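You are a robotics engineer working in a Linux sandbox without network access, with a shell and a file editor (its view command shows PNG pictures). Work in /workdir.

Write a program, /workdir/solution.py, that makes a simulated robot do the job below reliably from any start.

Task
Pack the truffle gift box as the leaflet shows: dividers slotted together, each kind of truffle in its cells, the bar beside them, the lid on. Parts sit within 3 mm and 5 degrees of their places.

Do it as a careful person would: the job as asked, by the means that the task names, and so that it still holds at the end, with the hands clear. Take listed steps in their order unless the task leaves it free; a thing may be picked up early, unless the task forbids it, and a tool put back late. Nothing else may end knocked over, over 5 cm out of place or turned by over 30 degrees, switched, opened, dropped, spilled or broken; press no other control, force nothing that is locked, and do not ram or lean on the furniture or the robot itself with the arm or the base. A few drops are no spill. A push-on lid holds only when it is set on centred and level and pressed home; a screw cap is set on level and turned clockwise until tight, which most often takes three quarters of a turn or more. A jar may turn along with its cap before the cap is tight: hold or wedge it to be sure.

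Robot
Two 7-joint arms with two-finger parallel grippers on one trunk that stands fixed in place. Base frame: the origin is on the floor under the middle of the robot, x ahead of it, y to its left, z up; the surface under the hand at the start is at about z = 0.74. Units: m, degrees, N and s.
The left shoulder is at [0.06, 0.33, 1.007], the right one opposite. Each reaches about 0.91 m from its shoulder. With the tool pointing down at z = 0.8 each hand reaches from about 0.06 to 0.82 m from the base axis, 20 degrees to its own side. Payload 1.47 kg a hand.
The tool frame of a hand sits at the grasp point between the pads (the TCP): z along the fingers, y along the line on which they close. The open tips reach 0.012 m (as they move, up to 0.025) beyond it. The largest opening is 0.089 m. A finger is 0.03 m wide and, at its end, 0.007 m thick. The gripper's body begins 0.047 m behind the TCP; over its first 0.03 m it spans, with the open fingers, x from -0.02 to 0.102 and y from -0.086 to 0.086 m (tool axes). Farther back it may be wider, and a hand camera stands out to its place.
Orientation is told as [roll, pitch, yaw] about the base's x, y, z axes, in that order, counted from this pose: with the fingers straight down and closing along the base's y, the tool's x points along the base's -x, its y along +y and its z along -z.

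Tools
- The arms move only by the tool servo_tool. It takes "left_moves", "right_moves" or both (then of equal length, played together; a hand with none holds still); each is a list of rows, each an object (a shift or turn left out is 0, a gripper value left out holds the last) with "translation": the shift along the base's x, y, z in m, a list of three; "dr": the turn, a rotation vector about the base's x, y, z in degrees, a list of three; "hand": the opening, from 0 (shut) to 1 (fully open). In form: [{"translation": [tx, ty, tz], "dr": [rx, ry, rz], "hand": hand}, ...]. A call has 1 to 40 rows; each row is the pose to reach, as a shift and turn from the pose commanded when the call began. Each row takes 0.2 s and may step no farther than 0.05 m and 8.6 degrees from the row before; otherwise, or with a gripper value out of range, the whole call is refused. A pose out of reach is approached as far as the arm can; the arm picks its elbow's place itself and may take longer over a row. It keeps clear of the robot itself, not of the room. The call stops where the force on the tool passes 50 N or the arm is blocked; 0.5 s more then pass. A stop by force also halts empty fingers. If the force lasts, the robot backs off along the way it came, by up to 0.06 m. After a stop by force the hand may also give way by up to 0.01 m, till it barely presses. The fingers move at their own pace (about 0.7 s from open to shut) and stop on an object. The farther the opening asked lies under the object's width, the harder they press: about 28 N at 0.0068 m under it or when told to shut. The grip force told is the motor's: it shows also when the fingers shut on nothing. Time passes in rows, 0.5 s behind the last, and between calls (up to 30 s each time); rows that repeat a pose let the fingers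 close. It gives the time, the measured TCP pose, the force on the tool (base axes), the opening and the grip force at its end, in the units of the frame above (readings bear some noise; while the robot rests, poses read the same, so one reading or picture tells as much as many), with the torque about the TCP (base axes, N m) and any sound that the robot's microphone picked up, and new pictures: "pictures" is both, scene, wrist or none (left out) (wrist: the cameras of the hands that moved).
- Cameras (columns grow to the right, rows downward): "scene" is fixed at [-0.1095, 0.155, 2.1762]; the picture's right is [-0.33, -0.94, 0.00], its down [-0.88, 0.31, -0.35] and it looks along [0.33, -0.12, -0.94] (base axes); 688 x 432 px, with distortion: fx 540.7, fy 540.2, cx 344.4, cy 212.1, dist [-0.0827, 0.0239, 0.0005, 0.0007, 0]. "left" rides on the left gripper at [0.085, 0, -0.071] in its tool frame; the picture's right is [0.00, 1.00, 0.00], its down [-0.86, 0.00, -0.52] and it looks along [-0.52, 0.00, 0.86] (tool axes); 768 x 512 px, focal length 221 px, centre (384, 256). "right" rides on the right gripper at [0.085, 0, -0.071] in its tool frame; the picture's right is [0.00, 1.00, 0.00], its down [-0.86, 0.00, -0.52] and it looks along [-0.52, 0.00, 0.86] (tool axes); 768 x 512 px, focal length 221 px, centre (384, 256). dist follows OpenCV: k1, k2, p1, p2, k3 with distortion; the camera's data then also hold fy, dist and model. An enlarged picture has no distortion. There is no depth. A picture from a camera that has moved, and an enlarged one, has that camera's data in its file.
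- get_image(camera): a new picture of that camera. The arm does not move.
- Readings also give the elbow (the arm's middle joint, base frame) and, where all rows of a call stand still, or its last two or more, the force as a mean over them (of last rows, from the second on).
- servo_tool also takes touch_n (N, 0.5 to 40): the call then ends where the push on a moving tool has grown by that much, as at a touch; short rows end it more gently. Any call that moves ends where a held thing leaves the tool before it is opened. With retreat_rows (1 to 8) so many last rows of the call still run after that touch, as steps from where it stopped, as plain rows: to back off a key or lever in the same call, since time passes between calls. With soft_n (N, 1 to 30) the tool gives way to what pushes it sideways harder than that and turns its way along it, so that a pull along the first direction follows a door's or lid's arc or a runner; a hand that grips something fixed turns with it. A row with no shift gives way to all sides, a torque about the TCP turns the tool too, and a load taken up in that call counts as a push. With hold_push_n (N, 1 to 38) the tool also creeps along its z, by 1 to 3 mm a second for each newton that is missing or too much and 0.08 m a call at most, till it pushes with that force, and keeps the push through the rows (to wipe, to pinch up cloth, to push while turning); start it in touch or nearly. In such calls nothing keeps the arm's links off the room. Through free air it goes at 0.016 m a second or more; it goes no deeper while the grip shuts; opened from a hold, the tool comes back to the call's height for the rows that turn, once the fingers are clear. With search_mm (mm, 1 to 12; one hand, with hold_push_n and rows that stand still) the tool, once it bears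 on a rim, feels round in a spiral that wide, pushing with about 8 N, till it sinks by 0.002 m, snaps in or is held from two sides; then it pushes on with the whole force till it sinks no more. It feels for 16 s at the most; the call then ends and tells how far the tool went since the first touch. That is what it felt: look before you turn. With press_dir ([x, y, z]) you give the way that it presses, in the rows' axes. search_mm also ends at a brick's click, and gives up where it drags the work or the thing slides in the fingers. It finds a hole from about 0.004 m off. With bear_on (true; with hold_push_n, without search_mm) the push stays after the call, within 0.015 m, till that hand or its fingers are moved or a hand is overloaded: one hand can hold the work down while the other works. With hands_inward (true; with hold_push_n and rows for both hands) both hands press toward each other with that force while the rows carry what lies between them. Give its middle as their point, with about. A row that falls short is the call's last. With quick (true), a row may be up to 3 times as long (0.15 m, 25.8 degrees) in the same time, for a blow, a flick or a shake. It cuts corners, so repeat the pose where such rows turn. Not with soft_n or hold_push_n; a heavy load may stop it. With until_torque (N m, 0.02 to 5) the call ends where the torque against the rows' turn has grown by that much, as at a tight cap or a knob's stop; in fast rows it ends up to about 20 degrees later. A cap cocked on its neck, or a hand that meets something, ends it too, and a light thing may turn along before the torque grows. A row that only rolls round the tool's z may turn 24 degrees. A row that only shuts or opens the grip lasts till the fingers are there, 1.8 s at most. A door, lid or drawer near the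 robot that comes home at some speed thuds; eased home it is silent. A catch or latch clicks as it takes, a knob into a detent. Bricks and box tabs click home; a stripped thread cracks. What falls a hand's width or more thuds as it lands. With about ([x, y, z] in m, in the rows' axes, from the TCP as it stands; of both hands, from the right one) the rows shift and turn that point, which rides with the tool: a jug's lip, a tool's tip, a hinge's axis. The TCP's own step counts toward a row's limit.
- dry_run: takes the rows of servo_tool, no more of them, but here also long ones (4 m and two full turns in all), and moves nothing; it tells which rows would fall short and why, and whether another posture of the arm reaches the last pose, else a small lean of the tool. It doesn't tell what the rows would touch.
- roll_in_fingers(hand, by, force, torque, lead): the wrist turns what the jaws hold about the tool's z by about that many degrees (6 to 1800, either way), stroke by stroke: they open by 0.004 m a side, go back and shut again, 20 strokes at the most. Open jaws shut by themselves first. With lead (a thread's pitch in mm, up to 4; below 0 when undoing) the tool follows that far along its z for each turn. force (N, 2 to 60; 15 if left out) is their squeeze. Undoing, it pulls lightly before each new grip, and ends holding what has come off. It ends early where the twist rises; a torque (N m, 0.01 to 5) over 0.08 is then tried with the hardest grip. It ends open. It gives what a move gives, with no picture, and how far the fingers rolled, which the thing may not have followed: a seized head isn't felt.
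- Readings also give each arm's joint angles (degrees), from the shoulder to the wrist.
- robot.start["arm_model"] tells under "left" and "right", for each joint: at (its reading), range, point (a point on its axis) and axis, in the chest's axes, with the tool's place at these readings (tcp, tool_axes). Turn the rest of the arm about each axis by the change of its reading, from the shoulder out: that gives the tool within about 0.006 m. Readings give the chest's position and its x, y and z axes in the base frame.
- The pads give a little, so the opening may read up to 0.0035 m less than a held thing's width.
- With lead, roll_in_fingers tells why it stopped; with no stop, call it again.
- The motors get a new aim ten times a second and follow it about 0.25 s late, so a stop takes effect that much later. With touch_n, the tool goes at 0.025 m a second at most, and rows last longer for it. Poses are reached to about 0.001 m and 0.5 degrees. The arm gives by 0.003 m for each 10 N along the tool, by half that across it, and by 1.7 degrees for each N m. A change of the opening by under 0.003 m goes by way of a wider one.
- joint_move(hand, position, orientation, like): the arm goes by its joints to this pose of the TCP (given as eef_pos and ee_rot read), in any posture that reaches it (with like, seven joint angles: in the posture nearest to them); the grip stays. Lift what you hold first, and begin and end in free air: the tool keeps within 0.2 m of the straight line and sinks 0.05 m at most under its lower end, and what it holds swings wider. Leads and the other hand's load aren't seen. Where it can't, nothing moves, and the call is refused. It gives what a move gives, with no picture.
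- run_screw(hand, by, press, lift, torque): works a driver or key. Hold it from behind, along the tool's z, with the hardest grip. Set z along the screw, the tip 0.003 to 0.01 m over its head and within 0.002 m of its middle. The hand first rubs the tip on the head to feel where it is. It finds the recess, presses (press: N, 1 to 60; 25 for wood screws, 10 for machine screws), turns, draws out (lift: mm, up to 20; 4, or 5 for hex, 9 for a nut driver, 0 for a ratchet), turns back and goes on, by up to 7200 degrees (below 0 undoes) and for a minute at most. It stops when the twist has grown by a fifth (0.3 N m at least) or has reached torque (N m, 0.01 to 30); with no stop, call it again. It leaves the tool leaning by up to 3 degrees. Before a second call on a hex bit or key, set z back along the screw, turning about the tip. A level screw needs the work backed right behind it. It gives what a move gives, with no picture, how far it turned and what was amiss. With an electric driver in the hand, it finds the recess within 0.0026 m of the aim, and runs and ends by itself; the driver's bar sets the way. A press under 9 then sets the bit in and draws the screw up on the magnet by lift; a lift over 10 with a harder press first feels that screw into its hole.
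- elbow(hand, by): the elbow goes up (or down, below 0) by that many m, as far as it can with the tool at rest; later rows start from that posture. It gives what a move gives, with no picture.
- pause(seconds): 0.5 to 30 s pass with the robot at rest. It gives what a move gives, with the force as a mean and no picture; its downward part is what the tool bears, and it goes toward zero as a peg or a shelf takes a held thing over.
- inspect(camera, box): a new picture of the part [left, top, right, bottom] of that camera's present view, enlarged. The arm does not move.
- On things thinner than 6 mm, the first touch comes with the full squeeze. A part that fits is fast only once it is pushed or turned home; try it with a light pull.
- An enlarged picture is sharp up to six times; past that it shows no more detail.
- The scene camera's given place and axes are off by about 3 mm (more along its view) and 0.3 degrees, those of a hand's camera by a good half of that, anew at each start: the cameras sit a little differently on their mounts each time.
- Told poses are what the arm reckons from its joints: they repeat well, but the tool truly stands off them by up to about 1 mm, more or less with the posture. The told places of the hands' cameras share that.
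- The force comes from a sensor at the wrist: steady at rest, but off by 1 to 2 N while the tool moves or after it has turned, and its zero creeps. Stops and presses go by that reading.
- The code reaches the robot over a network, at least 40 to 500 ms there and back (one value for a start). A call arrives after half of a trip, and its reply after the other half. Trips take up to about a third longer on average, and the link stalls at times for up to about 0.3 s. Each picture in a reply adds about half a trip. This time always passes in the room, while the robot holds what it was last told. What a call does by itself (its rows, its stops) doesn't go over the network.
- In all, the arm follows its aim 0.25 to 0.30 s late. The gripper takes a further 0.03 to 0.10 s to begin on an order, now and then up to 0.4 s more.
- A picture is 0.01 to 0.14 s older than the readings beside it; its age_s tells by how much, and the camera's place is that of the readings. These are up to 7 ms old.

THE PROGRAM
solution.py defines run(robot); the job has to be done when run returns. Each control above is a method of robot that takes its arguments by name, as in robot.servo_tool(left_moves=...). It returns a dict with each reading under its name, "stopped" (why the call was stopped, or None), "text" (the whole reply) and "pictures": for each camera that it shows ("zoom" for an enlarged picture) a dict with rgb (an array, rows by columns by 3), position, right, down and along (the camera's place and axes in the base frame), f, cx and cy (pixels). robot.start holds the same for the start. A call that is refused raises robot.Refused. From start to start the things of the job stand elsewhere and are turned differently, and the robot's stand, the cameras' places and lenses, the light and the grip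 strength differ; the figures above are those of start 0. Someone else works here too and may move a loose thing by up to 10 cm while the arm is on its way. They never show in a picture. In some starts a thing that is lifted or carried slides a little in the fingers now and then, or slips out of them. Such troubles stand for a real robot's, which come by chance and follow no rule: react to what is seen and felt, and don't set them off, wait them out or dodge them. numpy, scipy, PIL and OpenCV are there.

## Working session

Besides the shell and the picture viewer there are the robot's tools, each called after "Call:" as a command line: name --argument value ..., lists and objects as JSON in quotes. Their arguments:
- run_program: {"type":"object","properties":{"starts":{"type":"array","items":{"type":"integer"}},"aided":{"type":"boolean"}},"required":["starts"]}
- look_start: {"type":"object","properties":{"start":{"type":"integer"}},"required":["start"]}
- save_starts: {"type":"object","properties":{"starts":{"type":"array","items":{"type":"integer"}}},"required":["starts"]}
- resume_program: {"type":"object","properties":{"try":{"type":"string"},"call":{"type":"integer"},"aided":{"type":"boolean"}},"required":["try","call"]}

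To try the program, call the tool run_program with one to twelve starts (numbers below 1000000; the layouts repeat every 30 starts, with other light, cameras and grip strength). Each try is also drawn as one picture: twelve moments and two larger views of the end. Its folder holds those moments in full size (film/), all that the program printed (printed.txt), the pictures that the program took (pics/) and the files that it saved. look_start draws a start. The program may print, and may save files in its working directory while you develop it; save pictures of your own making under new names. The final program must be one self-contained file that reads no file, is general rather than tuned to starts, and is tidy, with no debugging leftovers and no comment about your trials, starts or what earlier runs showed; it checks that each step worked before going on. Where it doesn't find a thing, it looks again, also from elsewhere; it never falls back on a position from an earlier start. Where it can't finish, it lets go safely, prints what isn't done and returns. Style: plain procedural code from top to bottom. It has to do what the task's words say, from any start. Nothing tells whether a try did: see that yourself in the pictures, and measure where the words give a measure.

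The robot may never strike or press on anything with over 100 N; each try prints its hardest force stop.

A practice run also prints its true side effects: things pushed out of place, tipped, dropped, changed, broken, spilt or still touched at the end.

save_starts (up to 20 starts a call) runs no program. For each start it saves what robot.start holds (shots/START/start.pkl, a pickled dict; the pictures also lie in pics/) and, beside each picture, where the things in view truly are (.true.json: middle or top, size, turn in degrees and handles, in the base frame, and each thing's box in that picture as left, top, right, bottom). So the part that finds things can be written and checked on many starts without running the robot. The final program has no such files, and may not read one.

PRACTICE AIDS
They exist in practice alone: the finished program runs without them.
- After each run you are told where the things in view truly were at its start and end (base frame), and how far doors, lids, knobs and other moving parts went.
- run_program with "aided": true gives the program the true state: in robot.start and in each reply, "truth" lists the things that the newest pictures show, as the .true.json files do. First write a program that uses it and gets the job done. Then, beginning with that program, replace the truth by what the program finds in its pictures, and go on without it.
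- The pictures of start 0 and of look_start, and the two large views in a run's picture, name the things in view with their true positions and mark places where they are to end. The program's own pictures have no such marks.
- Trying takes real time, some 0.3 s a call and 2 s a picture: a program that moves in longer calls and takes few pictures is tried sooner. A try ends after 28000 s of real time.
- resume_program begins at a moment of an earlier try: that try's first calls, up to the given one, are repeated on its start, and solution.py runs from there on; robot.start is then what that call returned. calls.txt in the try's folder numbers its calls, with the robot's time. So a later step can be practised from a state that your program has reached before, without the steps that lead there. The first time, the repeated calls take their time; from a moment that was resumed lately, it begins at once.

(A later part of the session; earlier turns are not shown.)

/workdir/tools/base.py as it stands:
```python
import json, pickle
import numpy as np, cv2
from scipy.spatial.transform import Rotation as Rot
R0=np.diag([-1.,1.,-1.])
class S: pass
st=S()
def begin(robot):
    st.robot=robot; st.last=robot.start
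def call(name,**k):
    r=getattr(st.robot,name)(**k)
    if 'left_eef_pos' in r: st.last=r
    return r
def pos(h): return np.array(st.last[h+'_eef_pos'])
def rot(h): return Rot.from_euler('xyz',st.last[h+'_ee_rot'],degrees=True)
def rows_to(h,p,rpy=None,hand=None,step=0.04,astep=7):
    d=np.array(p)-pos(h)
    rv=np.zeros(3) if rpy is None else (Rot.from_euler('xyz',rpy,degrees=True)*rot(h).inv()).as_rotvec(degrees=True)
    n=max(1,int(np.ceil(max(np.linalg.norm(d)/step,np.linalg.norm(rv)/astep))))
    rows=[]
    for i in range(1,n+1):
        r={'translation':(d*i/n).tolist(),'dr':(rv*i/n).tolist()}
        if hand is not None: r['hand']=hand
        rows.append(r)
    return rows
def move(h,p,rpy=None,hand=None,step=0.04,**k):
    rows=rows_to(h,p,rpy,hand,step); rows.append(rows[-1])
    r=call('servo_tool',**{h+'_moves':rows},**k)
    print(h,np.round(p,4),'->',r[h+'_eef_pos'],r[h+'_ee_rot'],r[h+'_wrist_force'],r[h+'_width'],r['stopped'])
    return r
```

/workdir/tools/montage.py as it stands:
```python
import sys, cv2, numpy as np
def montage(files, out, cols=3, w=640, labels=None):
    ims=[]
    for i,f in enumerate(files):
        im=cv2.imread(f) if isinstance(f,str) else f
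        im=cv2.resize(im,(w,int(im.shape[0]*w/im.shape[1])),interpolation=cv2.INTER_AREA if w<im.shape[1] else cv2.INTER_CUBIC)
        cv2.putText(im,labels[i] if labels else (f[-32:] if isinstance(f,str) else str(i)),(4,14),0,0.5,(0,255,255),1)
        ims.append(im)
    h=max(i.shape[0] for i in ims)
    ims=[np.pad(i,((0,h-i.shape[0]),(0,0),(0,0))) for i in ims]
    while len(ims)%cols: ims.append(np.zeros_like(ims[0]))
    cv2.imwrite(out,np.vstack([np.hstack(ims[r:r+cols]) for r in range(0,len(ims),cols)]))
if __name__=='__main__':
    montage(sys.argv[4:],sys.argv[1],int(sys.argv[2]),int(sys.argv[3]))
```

Call:
run_program --starts '[0]' --aided true

```text
start 0: the program ran to its end; ended at 14 s after 7 calls; force stops 0; side effects: none; picture: runs/004_start0/film.png
truly, at the start (base frame, m): gift box middle [0.428, 0.042, 0.753], turned -92.0 degrees; short card divider middle [0.529, 0.298, 0.755], turned -71.0 degrees; short card divider middle [0.56, 0.308, 0.755], turned -71.0 degrees; short card divider middle [0.591, 0.319, 0.755], turned -71.0 degrees; short card divider middle [0.623, 0.329, 0.755], turned -71.0 degrees; long card divider middle [0.654, 0.339, 0.755], turned -71.0 degrees; long card divider middle [0.685, 0.349, 0.755], turned -71.0 degrees; cocoa truffle middle [0.303, -0.117, 0.756], turned 0.0 degrees; cocoa truffle middle [0.407, -0.174, 0.762], turned 47.0 degrees; cocoa truffle middle [0.475, -0.153, 0.762], turned 3.0 degrees; coconut truffle middle [0.276, -0.238, 0.756], turned -112.0 degrees; coconut truffle middle [0.397, -0.263, 0.762], turned 150.0 degrees; coconut truffle middle [0.47, -0.237, 0.762], turned 22.0 degrees; pistachio truffle middle [0.295, -0.357, 0.76], turned 22.0 degrees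; pistachio truffle middle [0.405, -0.317, 0.762], turned -90.0 degrees; pistachio truffle middle [0.469, -0.317, 0.762], turned -90.0 degrees
truly, at the end (base frame, m): gift box middle [0.428, 0.042, 0.753], turned -92.0 degrees; short card divider middle [0.529, 0.298, 0.755], turned -71.0 degrees; short card divider middle [0.56, 0.308, 0.755], turned -71.0 degrees; short card divider middle [0.591, 0.319, 0.755], turned -71.0 degrees; short card divider middle [0.623, 0.329, 0.755], turned -71.0 degrees; long card divider middle [0.654, 0.339, 0.755], turned -71.0 degrees; long card divider middle [0.685, 0.349, 0.755], turned -71.0 degrees; cocoa truffle middle [0.303, -0.117, 0.756], turned 0.0 degrees; cocoa truffle middle [0.407, -0.174, 0.762], turned 47.0 degrees; cocoa truffle middle [0.475, -0.153, 0.762], turned 3.0 degrees; coconut truffle middle [0.276, -0.238, 0.756], turned -112.0 degrees; coconut truffle middle [0.397, -0.263, 0.762], turned 150.0 degrees; coconut truffle middle [0.47, -0.237, 0.762], turned 22.0 degrees; pistachio truffle middle [0.295, -0.357, 0.76], turned 22.0 degrees; pistachio truffle middle [0.405, -0.317, 0.762], turned -90.0 degrees; pistachio truffle middle [0.469, -0.317, 0.762], turned -90.0 degrees
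, 0.0] [0.1, 0.1, -0.2] 0.0888 None
left [0.38 0.33 0.9 ] -> [0.38, 0.3301, 0.9002] [0.1, -0.1, 0.1] [-0.1, 0.3, 0.1] 0.0888 None
[{"name": "gift box", "centre": [0.428, 0.042, 0.753], "size": [0.246, 0.162, 0.027], "yaw": -92.0, "tilt": 0, "foot_top_z": [0.74, 0.767]}, {"name": "short card divider", "centre": [0.529, 0.298, 0.755], "size": [0.142, 0.003, 0.02], "yaw": -71.0, "tilt": 0, "foot_top_z": [0.745, 0.765]}, {"name": "short card divider", "centre": [0.56, 0.308, 0.755], "size": [0.142, 0.003, 0.02], "yaw": -71.0, "tilt": 0, "foot_top_z": [0.745, 0.765]}, {"name": "short card divider", "centre": [0.591, 0.319, 0.755], "size": [0.142, 0.003, 0.02], "yaw": -71.0, "tilt": 0, "foot_top_z": [0.745, 0.765]}, {"name": "short card divider", "centre": [0.623, 0.329, 0.755], "size": [0.142, 0.003, 0.02], "yaw": -71.0, "tilt": 0, "foot_top_z": [0.745, 0.765]}, {"name": "long card divider", "centre": [0.654, 0.339, 0.755], "size": [0.201, 0.003, 0.02], "yaw": -71.0, "tilt": 0, "foot_top_z": [0.745, 0.765]}, {"name": "long card divider", "centre": [0.685, 0.349, 0.755], "size": [0.201, 0.003, 0.02], "yaw": -71.0, "tilt": 0, "foot_top_z": [0.745, 0.765]}, {"name": "cocoa truffle", "centre": [0.303, -0.117, 0.756], "size": [0.033, 0.033, 0.033], "yaw": 0.0, "tilt": 0, "foot_top_z": [0.74, 0.773]}, {"name": "cocoa truffle", "centre": [0.407, -0.174, 0.762], "size": [0.033, 0.033, 0.033], "yaw": 47.0, "tilt": 0, "foot_top_z": [0.746, 0.779]}, {"name": "cocoa truffle", "centre": [0.475, -0.153, 0.762], "size": [0.033, 0.033, 0.033], "yaw": 3.0, "tilt": 0, "foot_top_z": [0.746, 0.779]}, {"name": "coconut truffle", "centre": [0.276, -0.238, 0.756], "size": [0.033, 0.033, 0.033], "yaw": -112.0, "tilt": 0, "foot_top_z": [0.74, 0.773]}, {"name": "coconut truffle", "centre": [0.397, -0.263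, 0.762], "size": [0.033, 0.033, 0.033], "yaw": 150.0, "tilt": 0, "foot_top_z": [0.746, 0.779]}, {"name": "coconut truffle", "centre": [0.47, -0.237, 0.762], "size": [0.033, 0.033, 0.033], "yaw": 22.0, "tilt": 0, "foot_top_z": [0.746, 0.779]}, {"name": "pistachio truffle", "centre": [0.295, -0.357, 0.76], "size": [0.033, 0.033, 0.033], "yaw": 22.0, "tilt": 19, "foot_top_z": [0.737, 0.782]}, {"name": "pistachio truffle", "centre": [0.405, -0.317, 0.762], "size": [0.033, 0.033, 0.033], "yaw": -90.0, "tilt": 0, "foot_top_z": [0.746, 0.779]}, {"name": "pistachio truffle", "centre": [0.469, -0.317, 0.762], "size": [0.033, 0.033, 0.033], "yaw": -90.0, "tilt": 0, "foot_top_z": [0.746, 0.779]}]
```

```bash
cd /workdir; ls -R runs/004_start0; cut -c1-400 runs/004_start0/printed.txt; cat runs/004_start0/calls.txt | cut -c1-200
```

```text
runs/004_start0:
calls.txt
film
film.png
pics
printed.txt
solution.py

runs/004_start0/film:
00_0s.png
01_0s.png
02_7s.png
03_7s.png
04_7s.png
05_7s.png
06_14s.png
07_14s.png
08_14s.png
09_14s.png
10_14s.png
11_14s.png

runs/004_start0/pics:
000_left.json
000_left.png
000_right.json
000_right.png
000_scene.json
000_scene.png
002_right.json
002_right.png
003_zoom.json
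003_zoom.png
004_right.json
004_right.png
006_right.json
006_right.png
007_left.json
007_left.png
008_left.json
008_left.png
[{"name": "gift box", "centre": [0.428, 0.042, 0.753], "size": [0.246, 0.162, 0.027], "yaw": -92.0, "tilt": 0, "foot_top_z": [0.74, 0.767]}, {"name": "short card divider", "centre": [0.529, 0.298, 0.755], "size": [0.142, 0.003, 0.02], "yaw": -71.0, "tilt": 0, "foot_top_z": [0.745, 0.765]}, {"name": "short card divider", "centre": [0.56, 0.308, 0.755], "size": [0.142, 0.003, 0.02], "yaw": -71.0, "t
left [0.45 0.4  1.  ] -> [0.4499, 0.3999, 1.0002] [0.0, -0.1, 0.1] [0.3, -0.1, -0.2] 0.0888 None
right [0.4  0.03 1.05] -> [0.3998, 0.0303, 1.0503] [-0.1, -24.8, 0.2] [0.4, -0.1, -0.3] 0.0888 None
time: 4.2
left_eef_pos: [0.4497, 0.4, 1.0001]
left_ee_rot: [0.1, 0.0, 0.1]
left_wrist_force: [0.1, 0.3, -0.1]
left_ft_torque: [-0.06, 0.02, -0.01]
left_width: 0.0888
left_grip_force: 0.0
left_joint angles: [70.0, -43.7, -62.0, 124.6, -38.1, 81.7, -157.2]
left_elbow: [0.0399, 0.519, 1.2361]
right_eef_pos: [0.3998, 0.0303, 1.0503]
right_ee_rot: [-0.1, -24.8, 0.2]
right_wrist_force: [0.4, -0.1, -0.3]
right_ft_torque: [0.01, 0.03, 0.02]
right_width: 0.0888
right_grip_force: 0.0
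right_joint angles: [87.7, -9.7, -30.8, 117.7, -29.9, 59.9, -110.7]
right_elbow: [0.087, -0.3361, 1.3029]
right joints allow a turn about the tool's z of: [290.0, -70.0]
chest position: [0.0, 0.0002, 1.0069]
chest axes: [[1.0, 0.0, 0.0], [0.0, 1.0, 0.0], [0.0, 0.0, 1.0]]
dict_keys(['stopped', 'text', 'time', 'left_eef_pos', 'left_ee_rot', 'left_wrist_force', 'left_ft_torque', 'left_width', 'left_grip_force', 'left_joint angles', 'left_elbow', 'right_eef_pos', 'right_ee_rot', 'right_wrist_force', 'right_ft_torque', 'right_width', 'right_grip_force', 'right_joint angles', 'right_elbow', "right joints allow a turn about the tool's z of", 'chest position', 'chest axes
2.48 times; it has an f, cx and cy of its own
dict_keys(['stopped', 'text', '2.48 times; it has an f, cx and cy of its own', 'truth', 'pictures'])
{'position': array([0.293 , 0.0295, 1.0781]), 'right': array([-0.0035,  1.    , -0.0045]), 'down': array([0.5598, 0.0058, 0.8285]), 'along': array([ 8.285e-01,  4.000e-04, -5.599e-01]), 'f': 546.6, 'cx': 381.5, 'cy': 412.1, 'age_s': 0.087} (512, 768, 3)
right [0.43 0.04 0.88] -> [0.4303, 0.0395, 0.8791] [0.2, -0.2, 0.0] [0.1, 0.0, 0.1] 0.0888 None
right [ 0.43 -0.25  0.95] -> [0.4289, -0.2502, 0.9502] [-0.2, 0.1, -0.1] [-0.3, -0.2, 0.2] 0.0888 None
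[{"name": "gift box", "centre": [0.428, 0.042, 0.753], "size": [0.246, 0.162, 0.027], "yaw": -92.0, "tilt": 0, "foot_top_z": [0.74, 0.767]}, {"name": "short card divider", "centre": [0.529, 0.298, 0.755], "size": [0.142, 0.003, 0.02], "yaw": -71.0, "tilt": 0, "foot_top_z": [0.745, 0.765]}, {"name": "short card divider", "centre": [0.56, 0.308, 0.755], "size": [0.142, 0.003, 0.02], "yaw": -71.0, "t
left [0.62 0.33 0.88] -> [0.6205, 0.3303, 0.8799] [-0.2, 0.1, 0.0] [0.1, 0.1, -0.2] 0.0888 None
left [0.38 0.33 0.9 ] -> [0.38, 0.3301, 0.9002] [0.1, -0.1, 0.1] [-0.1, 0.3, 0.1] 0.0888 None
[{"name": "gift box", "centre": [0.428, 0.042, 0.753], "size": [0.246, 0.162, 0.027], "yaw": -92.0, "tilt": 0, "foot_top_z": [0.74, 0.767]}, {"name": "short card divider", "centre": [0.529, 0.298, 0.755], "size": [0.142, 0.003, 0.02], "yaw": -71.0, "tilt": 0, "foot_top_z": [0.745, 0.765]}, {"name": "short card divider", "centre": [0.56, 0.308, 0.755], "size": [0.142, 0.003, 0.02], "yaw": -71.0, "t
1 1.9 s servo_tool
2 4.2 s servo_tool
3 4.5 s inspect
4 6.6 s servo_tool
5 9.2 s servo_tool
6 11.5 s servo_tool
7 14.1 s servo_tool
```

View /workdir/runs/004_start0/film.png

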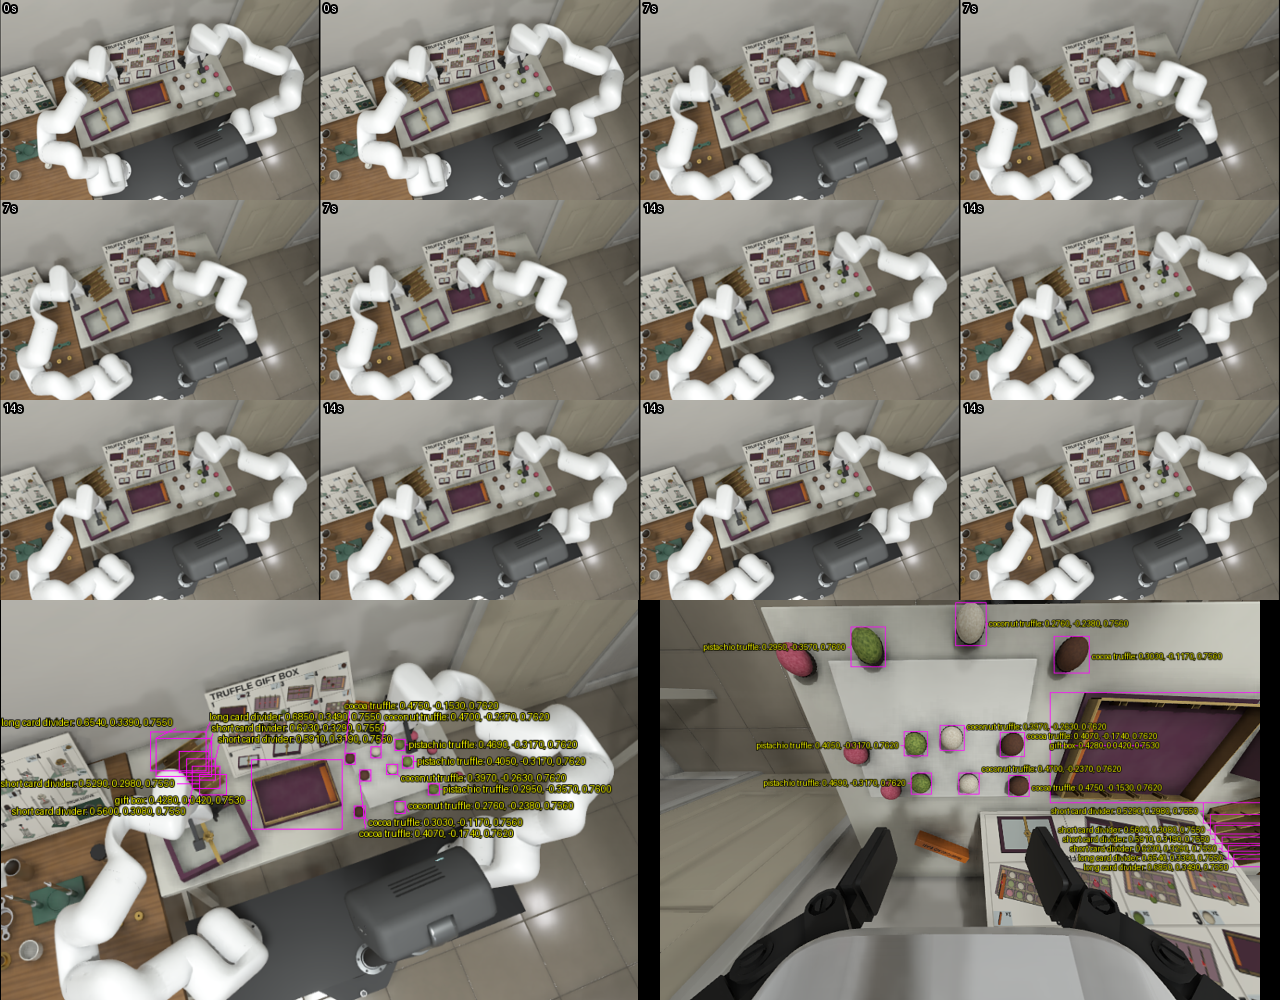

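```bash
cd /workdir; python3 -c "
import cv2
im=cv2.imread('runs/004_start0/pics/003_zoom.png'); cv2.imwrite('view/a.png',cv2.resize(im[::-1,::-1],None,fx=2,fy=2,interpolation=cv2.INTER_CUBIC))
"; python3 tools/montage.py view/b.png 2 960 runs/004_start0/pics/00{4_right,6_right,7_left,8_left}.png
```

```text
(no output)
```

View /workdir/view/a.png

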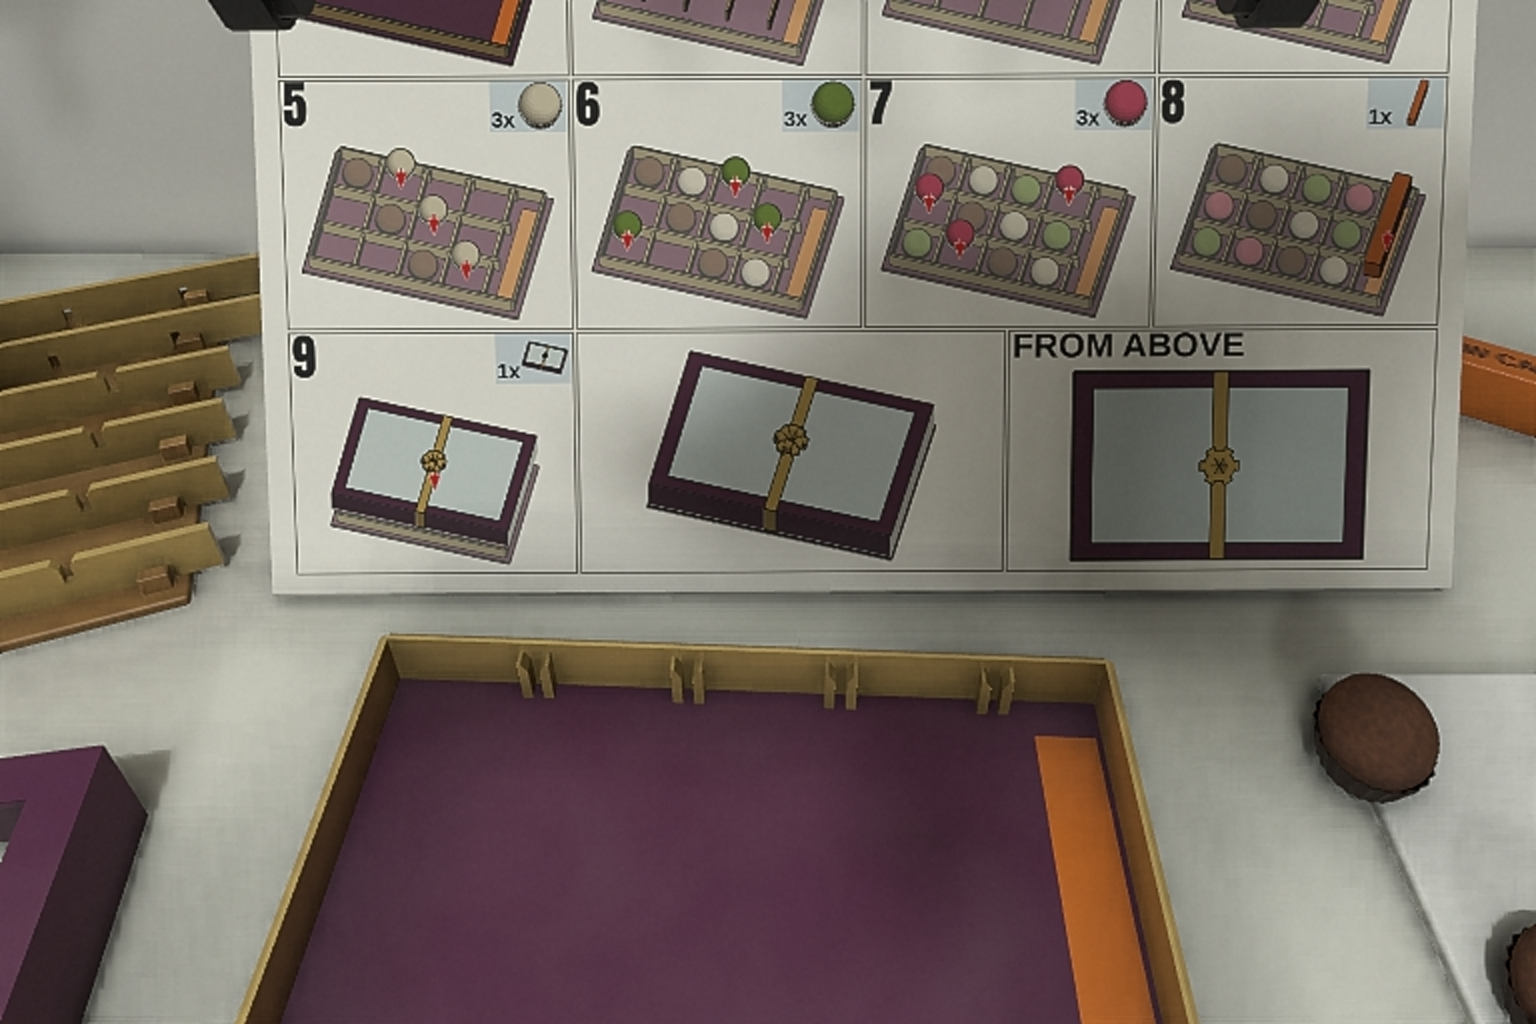

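View /workdir/view/b.png

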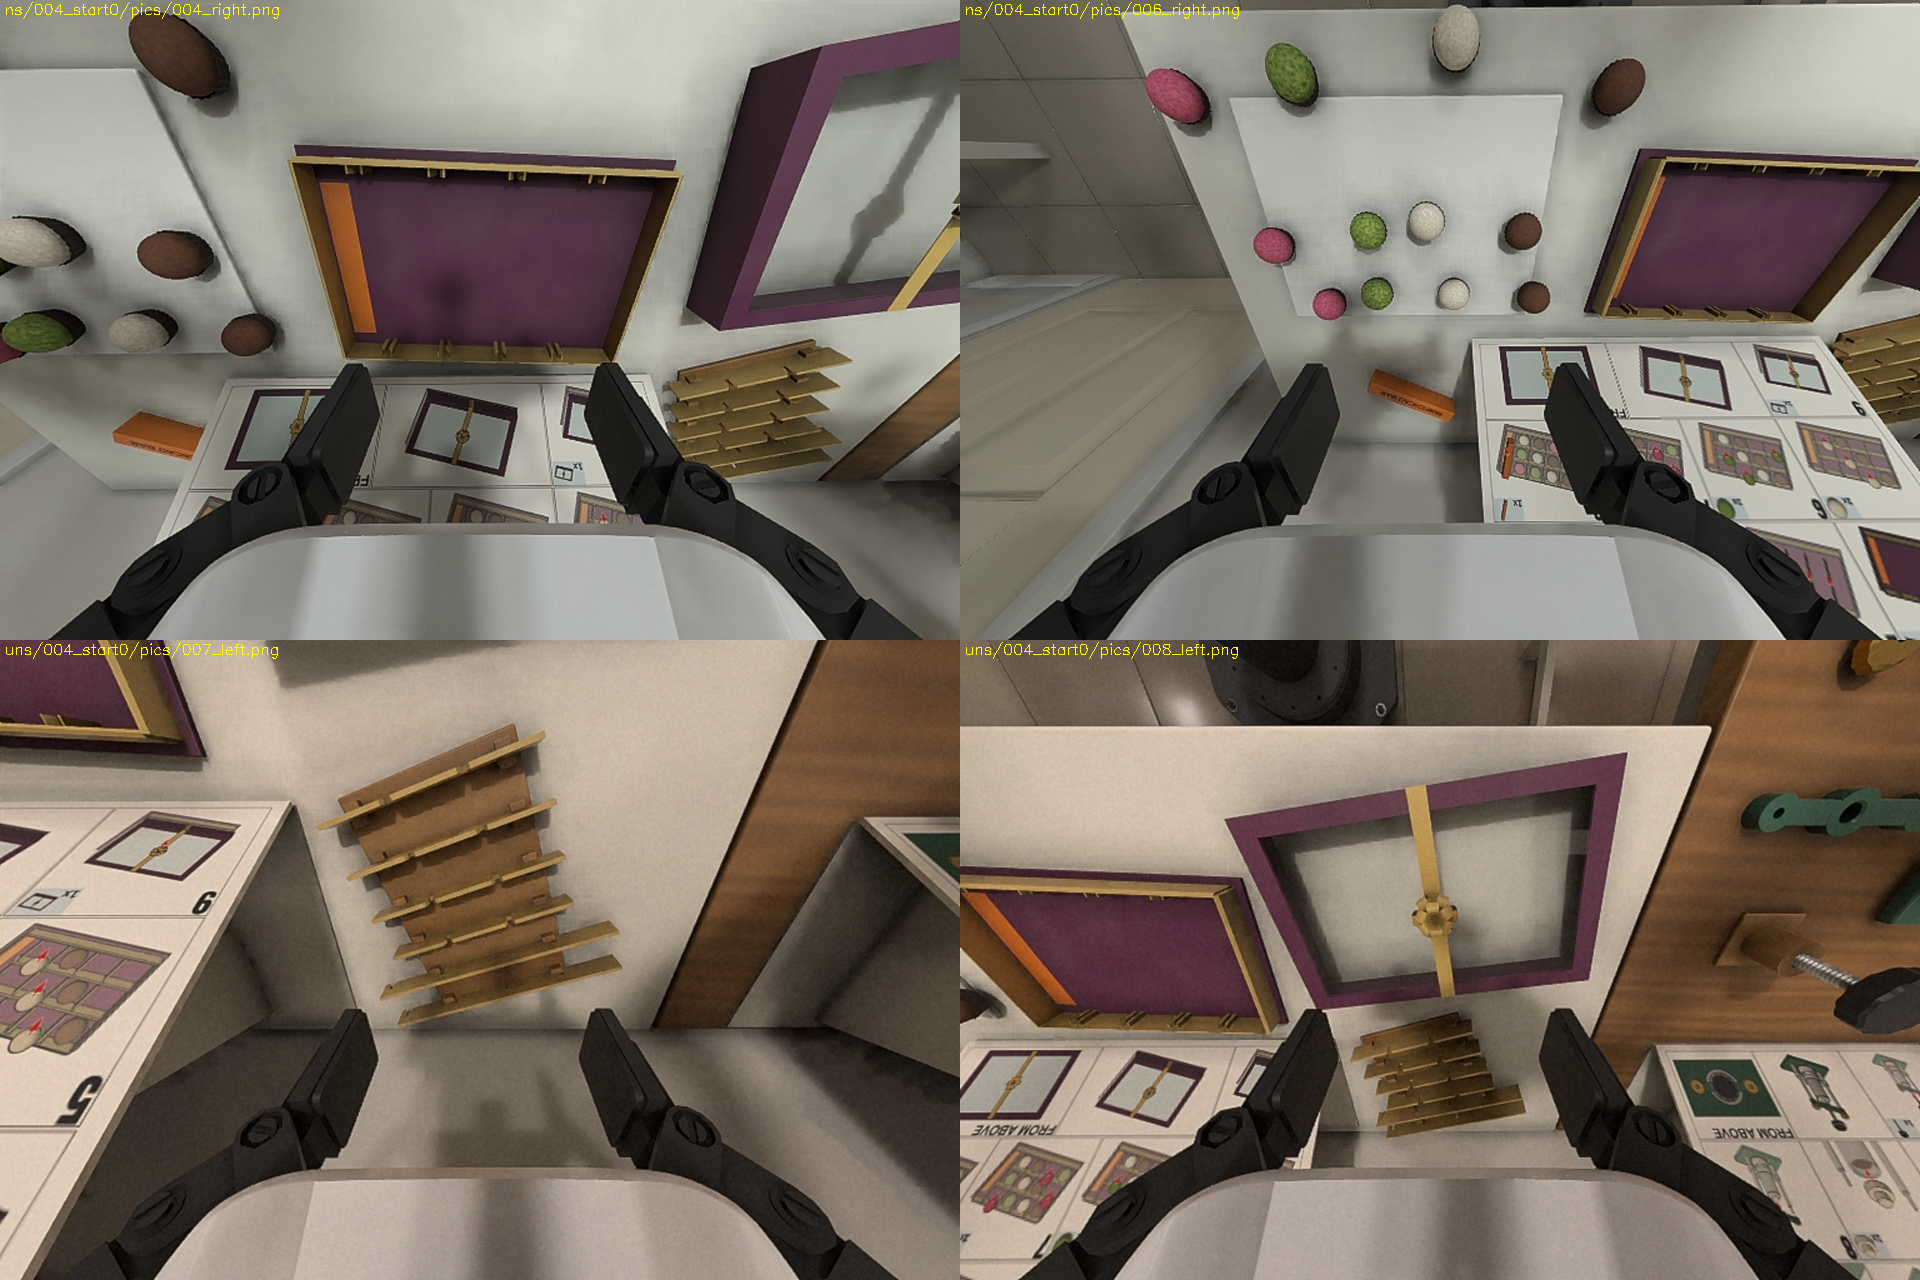

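```bash
cd /workdir; cat >> tools/base.py <<'E'
CAM_P=np.array([0.085,0,-0.071]); 
def cam_of(h):
    R=rot(h).as_matrix()@R0
    a=np.array([-0.52,0,0.854]); a/=np.linalg.norm(a); r=np.array([0,1.,0]); d=np.cross(a,r)
    return dict(position=pos(h)+R@CAM_P,right=R@r,down=R@d,along=R@a,f=220.7,cx=384.,cy=256.)
def proj(c,P):
    d=np.asarray(P,float)-c['position']
    z=d@c['along']
    return np.stack([c['cx']+c['f']*(d@c['right'])/z,c['cy']+c['f']*(d@c['down'])/z],-1)
def zoom(h,P,k=4):
    u,v=proj(cam_of(h),P); w,hh=384/k,256/k
    u=np.clip(u,w,768-w); v=np.clip(v,hh,512-hh)
    r=call('inspect',camera=h,box=[int(u-w),int(v-hh),int(u-w)+int(2*w),int(v-hh)+int(2*hh)])
    return r['pictures']['zoom']
E
cat tools/base.py > solution.py; cat >> solution.py <<'E'
def run(robot):
    begin(robot)
    move('left',[0.45,0.45,1.0],[0,0,0])
    r=move('right',[0.42,0.03,1.15],[0,-15,0],pictures='wrist')
    zoom('right',[0.62,0.04,0.87],2.2)
    for x in (0.75,0.8,0.85):
        for t in (0,10,20,25):
            d=np.array([x,0.38,0.77])-pos('left')
            rv=(Rot.from_euler('y',-t,degrees=True)*Rot.from_euler('z',-90,degrees=True)).as_rotvec(degrees=True)
            r=call('dry_run',left_moves=[{'translation':d.tolist(),'dr':rv.tolist()}])
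            print(x,t,r['text'])
    print(r)
    r=move('right',[0.515,0.04,0.93],[0,0,0],pictures='wrist')
    zoom('right',[0.43,0.04,0.76],2)
    r=move('right',[0.43,0.04,0.85],[0,0,0],pictures='wrist')
    zoom('right',[0.5,-0.04,0.76],4)
    zoom('right',[0.5,0.12,0.76],4)
    zoom('right',[0.35,-0.04,0.76],3)
    r=move('right',[0.43,-0.2,0.9],[0,0,0])
    r=move('right',[0.36,-0.2,0.82],[0,-30,0],pictures='wrist')
    zoom('right',[0.407,-0.174,0.762],4)
    r=move('right',[0.55,-0.22,0.86],[0,0,0],pictures='wrist')
    zoom('right',[0.68,-0.2,0.762],3)
    r=move('left',[0.50,0.33,0.84],[0,-20,19],pictures='wrist')
    zoom('left',[0.529,0.298,0.755],2.5)
    zoom('left',[0.654,0.339,0.755],3)
    r=move('left',[0.50,0.33,0.9],[0,0,19])
    r=move('left',[0.60,0.40,0.84],[0,0,-71],pictures='wrist')
    zoom('left',[0.58,0.37,0.755],4)
    r=move('left',[0.45,0.33,0.9],[0,0,0])
    r=move('left',[0.37,0.33,0.85],[0,-20,0],pictures='wrist')
    zoom('left',[0.37,0.33,0.785],4)
E
```

```text
(no output)
```

Call:
run_program --starts '[0]'

```text
start 0: the program ran to its end; ended at 33 s after 35 calls; force stops 0; side effects: none; picture: runs/005_start0/film.png
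truly, at the start (base frame, m): gift box middle [0.428, 0.042, 0.753], turned -92.0 degrees; short card divider middle [0.529, 0.298, 0.755], turned -71.0 degrees; short card divider middle [0.56, 0.308, 0.755], turned -71.0 degrees; short card divider middle [0.591, 0.319, 0.755], turned -71.0 degrees; short card divider middle [0.623, 0.329, 0.755], turned -71.0 degrees; long card divider middle [0.654, 0.339, 0.755], turned -71.0 degrees; long card divider middle [0.685, 0.349, 0.755], turned -71.0 degrees; cocoa truffle middle [0.303, -0.117, 0.756], turned 0.0 degrees; cocoa truffle middle [0.407, -0.174, 0.762], turned 47.0 degrees; cocoa truffle middle [0.475, -0.153, 0.762], turned 3.0 degrees; coconut truffle middle [0.276, -0.238, 0.756], turned -112.0 degrees; coconut truffle middle [0.397, -0.263, 0.762], turned 150.0 degrees; coconut truffle middle [0.47, -0.237, 0.762], turned 22.0 degrees; pistachio truffle middle [0.295, -0.357, 0.76], turned 22.0 degrees; pistachio truffle middle [0.405, -0.317, 0.762], turned -90.0 degrees; pistachio truffle middle [0.469, -0.317, 0.762], turned -90.0 degrees
truly, at the end (base frame, m): gift box middle [0.428, 0.042, 0.753], turned -92.0 degrees; short card divider middle [0.529, 0.298, 0.755], turned -71.0 degrees; short card divider middle [0.56, 0.308, 0.755], turned -71.0 degrees; short card divider middle [0.591, 0.319, 0.755], turned -71.0 degrees; short card divider middle [0.623, 0.329, 0.755], turned -71.0 degrees; long card divider middle [0.654, 0.339, 0.755], turned -71.0 degrees; long card divider middle [0.685, 0.349, 0.755], turned -71.0 degrees; cocoa truffle middle [0.303, -0.117, 0.756], turned 0.0 degrees; cocoa truffle middle [0.407, -0.174, 0.762], turned 47.0 degrees; cocoa truffle middle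 [0.475, -0.153, 0.762], turned 3.0 degrees; coconut truffle middle [0.276, -0.238, 0.756], turned -112.0 degrees; coconut truffle middle [0.397, -0.263, 0.762], turned 150.0 degrees; coconut truffle middle [0.47, -0.237, 0.762], turned 22.0 degrees; pistachio truffle middle [0.295, -0.357, 0.76], turned 22.0 degrees; pistachio truffle middle [0.405, -0.317, 0.762], turned -90.0 degrees; pistachio truffle middle [0.469, -0.317, 0.762], turned -90.0 degrees
 would fall short: row 1 (row 1: joint 7 at its end (1 is at the shoulder); short by 0.27 m and 59.0 degrees; another posture of the arm reaches the last pose)
0.8 25 left hand would fall short: row 1 (row 1: joint 7 at its end (1 is at the shoulder); short by 0.268 m and 59.0 degrees; another posture of the arm reaches the last pose)
0.85 0 left hand would fall short: row 1 (row 1: joint 7 at its end (1 is at the shoulder); short by 0.312 m and 60.0 degrees; no clear posture reaches the last pose from here)
0.85 10 left hand would fall short: row 1 (row 1: joint 7 at its end (1 is at the shoulder); short by 0.308 m and 61.0 degrees; no clear posture reaches the last pose from here; it does with the tool turned by [0.0, -30.0, 0.0] degrees about the base axes)
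0.85 20 left hand would fall short: row 1 (row 1: joint 7 at its end (1 is at the shoulder); short by 0.304 m and 59.0 degrees; another posture of the arm reaches the last pose)
0.85 25 left hand would fall short: row 1 (row 1: joint 7 at its end (1 is at the shoulder); short by 0.297 m and 60.0 degrees; another posture of the arm reaches the last pose)
{'stopped': None, 'text': 'left hand would fall short: row 1 (row 1: joint 7 at its end (1 is at the shoulder); short by 0.297 m and 60.0 degrees; another posture of the arm reaches the last pose)', 'left hand would fall short': 'row 1 (row 1: joint 7 at its end (1 is at the shoulder); short by 0.297 m and 60.0 degrees; another posture of the arm reaches the last pose)', 'pictures': {}}
right [0.515 0.04  0.93 ] -> [0.5151, 0.0389, 0.9295] [0.0, -0.1, -0.2] [-0.2, -0.1, 0.1] 0.0888 None
right [0.43 0.04 0.85] -> [0.4293, 0.0406, 0.8504] [0.0, -0.2, -0.2] [-0.3, -0.2, 0.2] 0.0888 None
right [ 0.43 -0.2   0.9 ] -> [0.4304, -0.2004, 0.9] [0.0, 0.2, 0.3] [-0.1, 0.0, 0.3] 0.0888 None
right [ 0.36 -0.2   0.82] -> [0.3597, -0.1997, 0.8204] [0.1, -30.2, -0.2] [0.1, -0.1, -0.4] 0.0888 None
right [ 0.55 -0.22  0.86] -> [0.5501, -0.2199, 0.8596] [0.0, 0.4, 0.1] [-0.1, -0.2, 0.4] 0.0888 None
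left [0.5  0.33 0.84] -> [0.5005, 0.3298, 0.84] [0.0, -19.7, 18.9] [0.0, 0.1, 0.2] 0.0888 None
left [0.5  0.33 0.9 ] -> [0.4996, 0.3307, 0.8997] [0.0, -0.3, 19.0] [-0.3, 0.4, -0.2] 0.0888 None
left [0.6  0.4  0.84] -> [0.5636, 0.3738, 0.8617] [0.0, -0.1, -37.5] [-0.1, 0.3, 0.3] 0.0888 None
left [0.45 0.33 0.9 ] -> [0.4495, 0.3296, 0.9] [0.2, 0.3, 0.2] [-0.3, 0.3, 0.1] 0.0888 None
left [0.37 0.33 0.85] -> [0.3696, 0.33, 0.851] [-0.3, -20.2, -0.3] [-0.1, -0.1, 0.2] 0.0888 None
```

```bash
cd /workdir; grep -v '^{' runs/005_start0/printed.txt | cut -c1-260 | head -16; ls runs/005_start0/pics/*.png | xargs -n1 basename | tr '\n' ' '; cd runs/005_start0/pics; python3 - <<'E'
import cv2,glob,sys
sys.path.insert(0,'/workdir/tools')
from montage import montage
z=sorted(glob.glob('*zoom.png'))
montage([cv2.imread(f)[::-1,::-1].copy() for f in z[:4]],'/workdir/view/a.png',2,960,z[:4])
montage([cv2.imread(f)[::-1,::-1].copy() for f in z[5:]],'/workdir/view/b.png',2,960,z[5:])
E
```

```text
left [0.45 0.45 1.  ] -> [0.4498, 0.4497, 1.0] [0.0, -0.1, 0.1] [0.2, -0.5, -0.2] 0.0888 None
right [0.42 0.03 1.15] -> [0.4199, 0.0305, 1.1497] [-0.1, -14.8, 0.2] [0.1, -0.1, -0.3] 0.0888 None
0.75 0 left hand would fall short: row 1 (row 1: joint 7 at its end (1 is at the shoulder); short by 0.248 m and 58.0 degrees; another posture of the arm reaches the last pose)
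0.75 10 left hand would fall short: row 1 (row 1: joint 7 at its end (1 is at the shoulder); short by 0.245 m and 57.0 degrees; another posture of the arm reaches the last pose)
0.75 20 left hand would fall short: row 1 (row 1: joint 7 at its end (1 is at the shoulder); short by 0.24 m and 57.0 degrees; another posture of the arm reaches the last pose)
0.75 25 left hand would fall short: row 1 (row 1: joint 7 at its end (1 is at the shoulder); short by 0.237 m and 58.0 degrees; another posture of the arm reaches the last pose)
0.8 0 left hand would fall short: row 1 (row 1: joint 7 at its end (1 is at the shoulder); short by 0.279 m and 59.0 degrees; no clear posture reaches the last pose from here; it does with the tool turned by [21.0, -21.0, 0.0] degrees about the base axes)
0.8 10 left hand would fall short: row 1 (row 1: joint 7 at its end (1 is at the shoulder); short by 0.275 m and 59.0 degrees; another posture of the arm reaches the last pose)
0.8 20 left hand would fall short: row 1 (row 1: joint 7 at its end (1 is at the shoulder); short by 0.27 m and 59.0 degrees; another posture of the arm reaches the last pose)
0.8 25 left hand would fall short: row 1 (row 1: joint 7 at its end (1 is at the shoulder); short by 0.268 m and 59.0 degrees; another posture of the arm reaches the last pose)
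0.85 0 left hand would fall short: row 1 (row 1: joint 7 at its end (1 is at the shoulder); short by 0.312 m and 60.0 degrees; no clear posture reaches the last pose from here)
0.85 10 left hand would fall short: row 1 (row 1: joint 7 at its end (1 is at the shoulder); short by 0.308 m and 61.0 degrees; no clear posture reaches the last pose from here; it does with the tool turned by [0.0, -30.0, 0.0] degrees about the base axes)
0.85 20 left hand would fall short: row 1 (row 1: joint 7 at its end (1 is at the shoulder); short by 0.304 m and 59.0 degrees; another posture of the arm reaches the last pose)
0.85 25 left hand would fall short: row 1 (row 1: joint 7 at its end (1 is at the shoulder); short by 0.297 m and 60.0 degrees; another posture of the arm reaches the last pose)
right [0.515 0.04  0.93 ] -> [0.5151, 0.0389, 0.9295] [0.0, -0.1, -0.2] [-0.2, -0.1, 0.1] 0.0888 None
right [0.43 0.04 0.85] -> [0.4293, 0.0406, 0.8504] [0.0, -0.2, -0.2] [-0.3, -0.2, 0.2] 0.0888 None
000_left.png 000_right.png 000_scene.png 002_right.png 003_zoom.png 017_right.png 018_zoom.png 020_right.png 021_zoom.png 022_zoom.png 023_zoom.png 026_right.png 027_zoom.png 028_right.png 029_zoom.png 030_left.png 032_zoom.png 033_zoom.png 035_left.png 037_zoom.png 039_left.png 040_zoom.png 
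```

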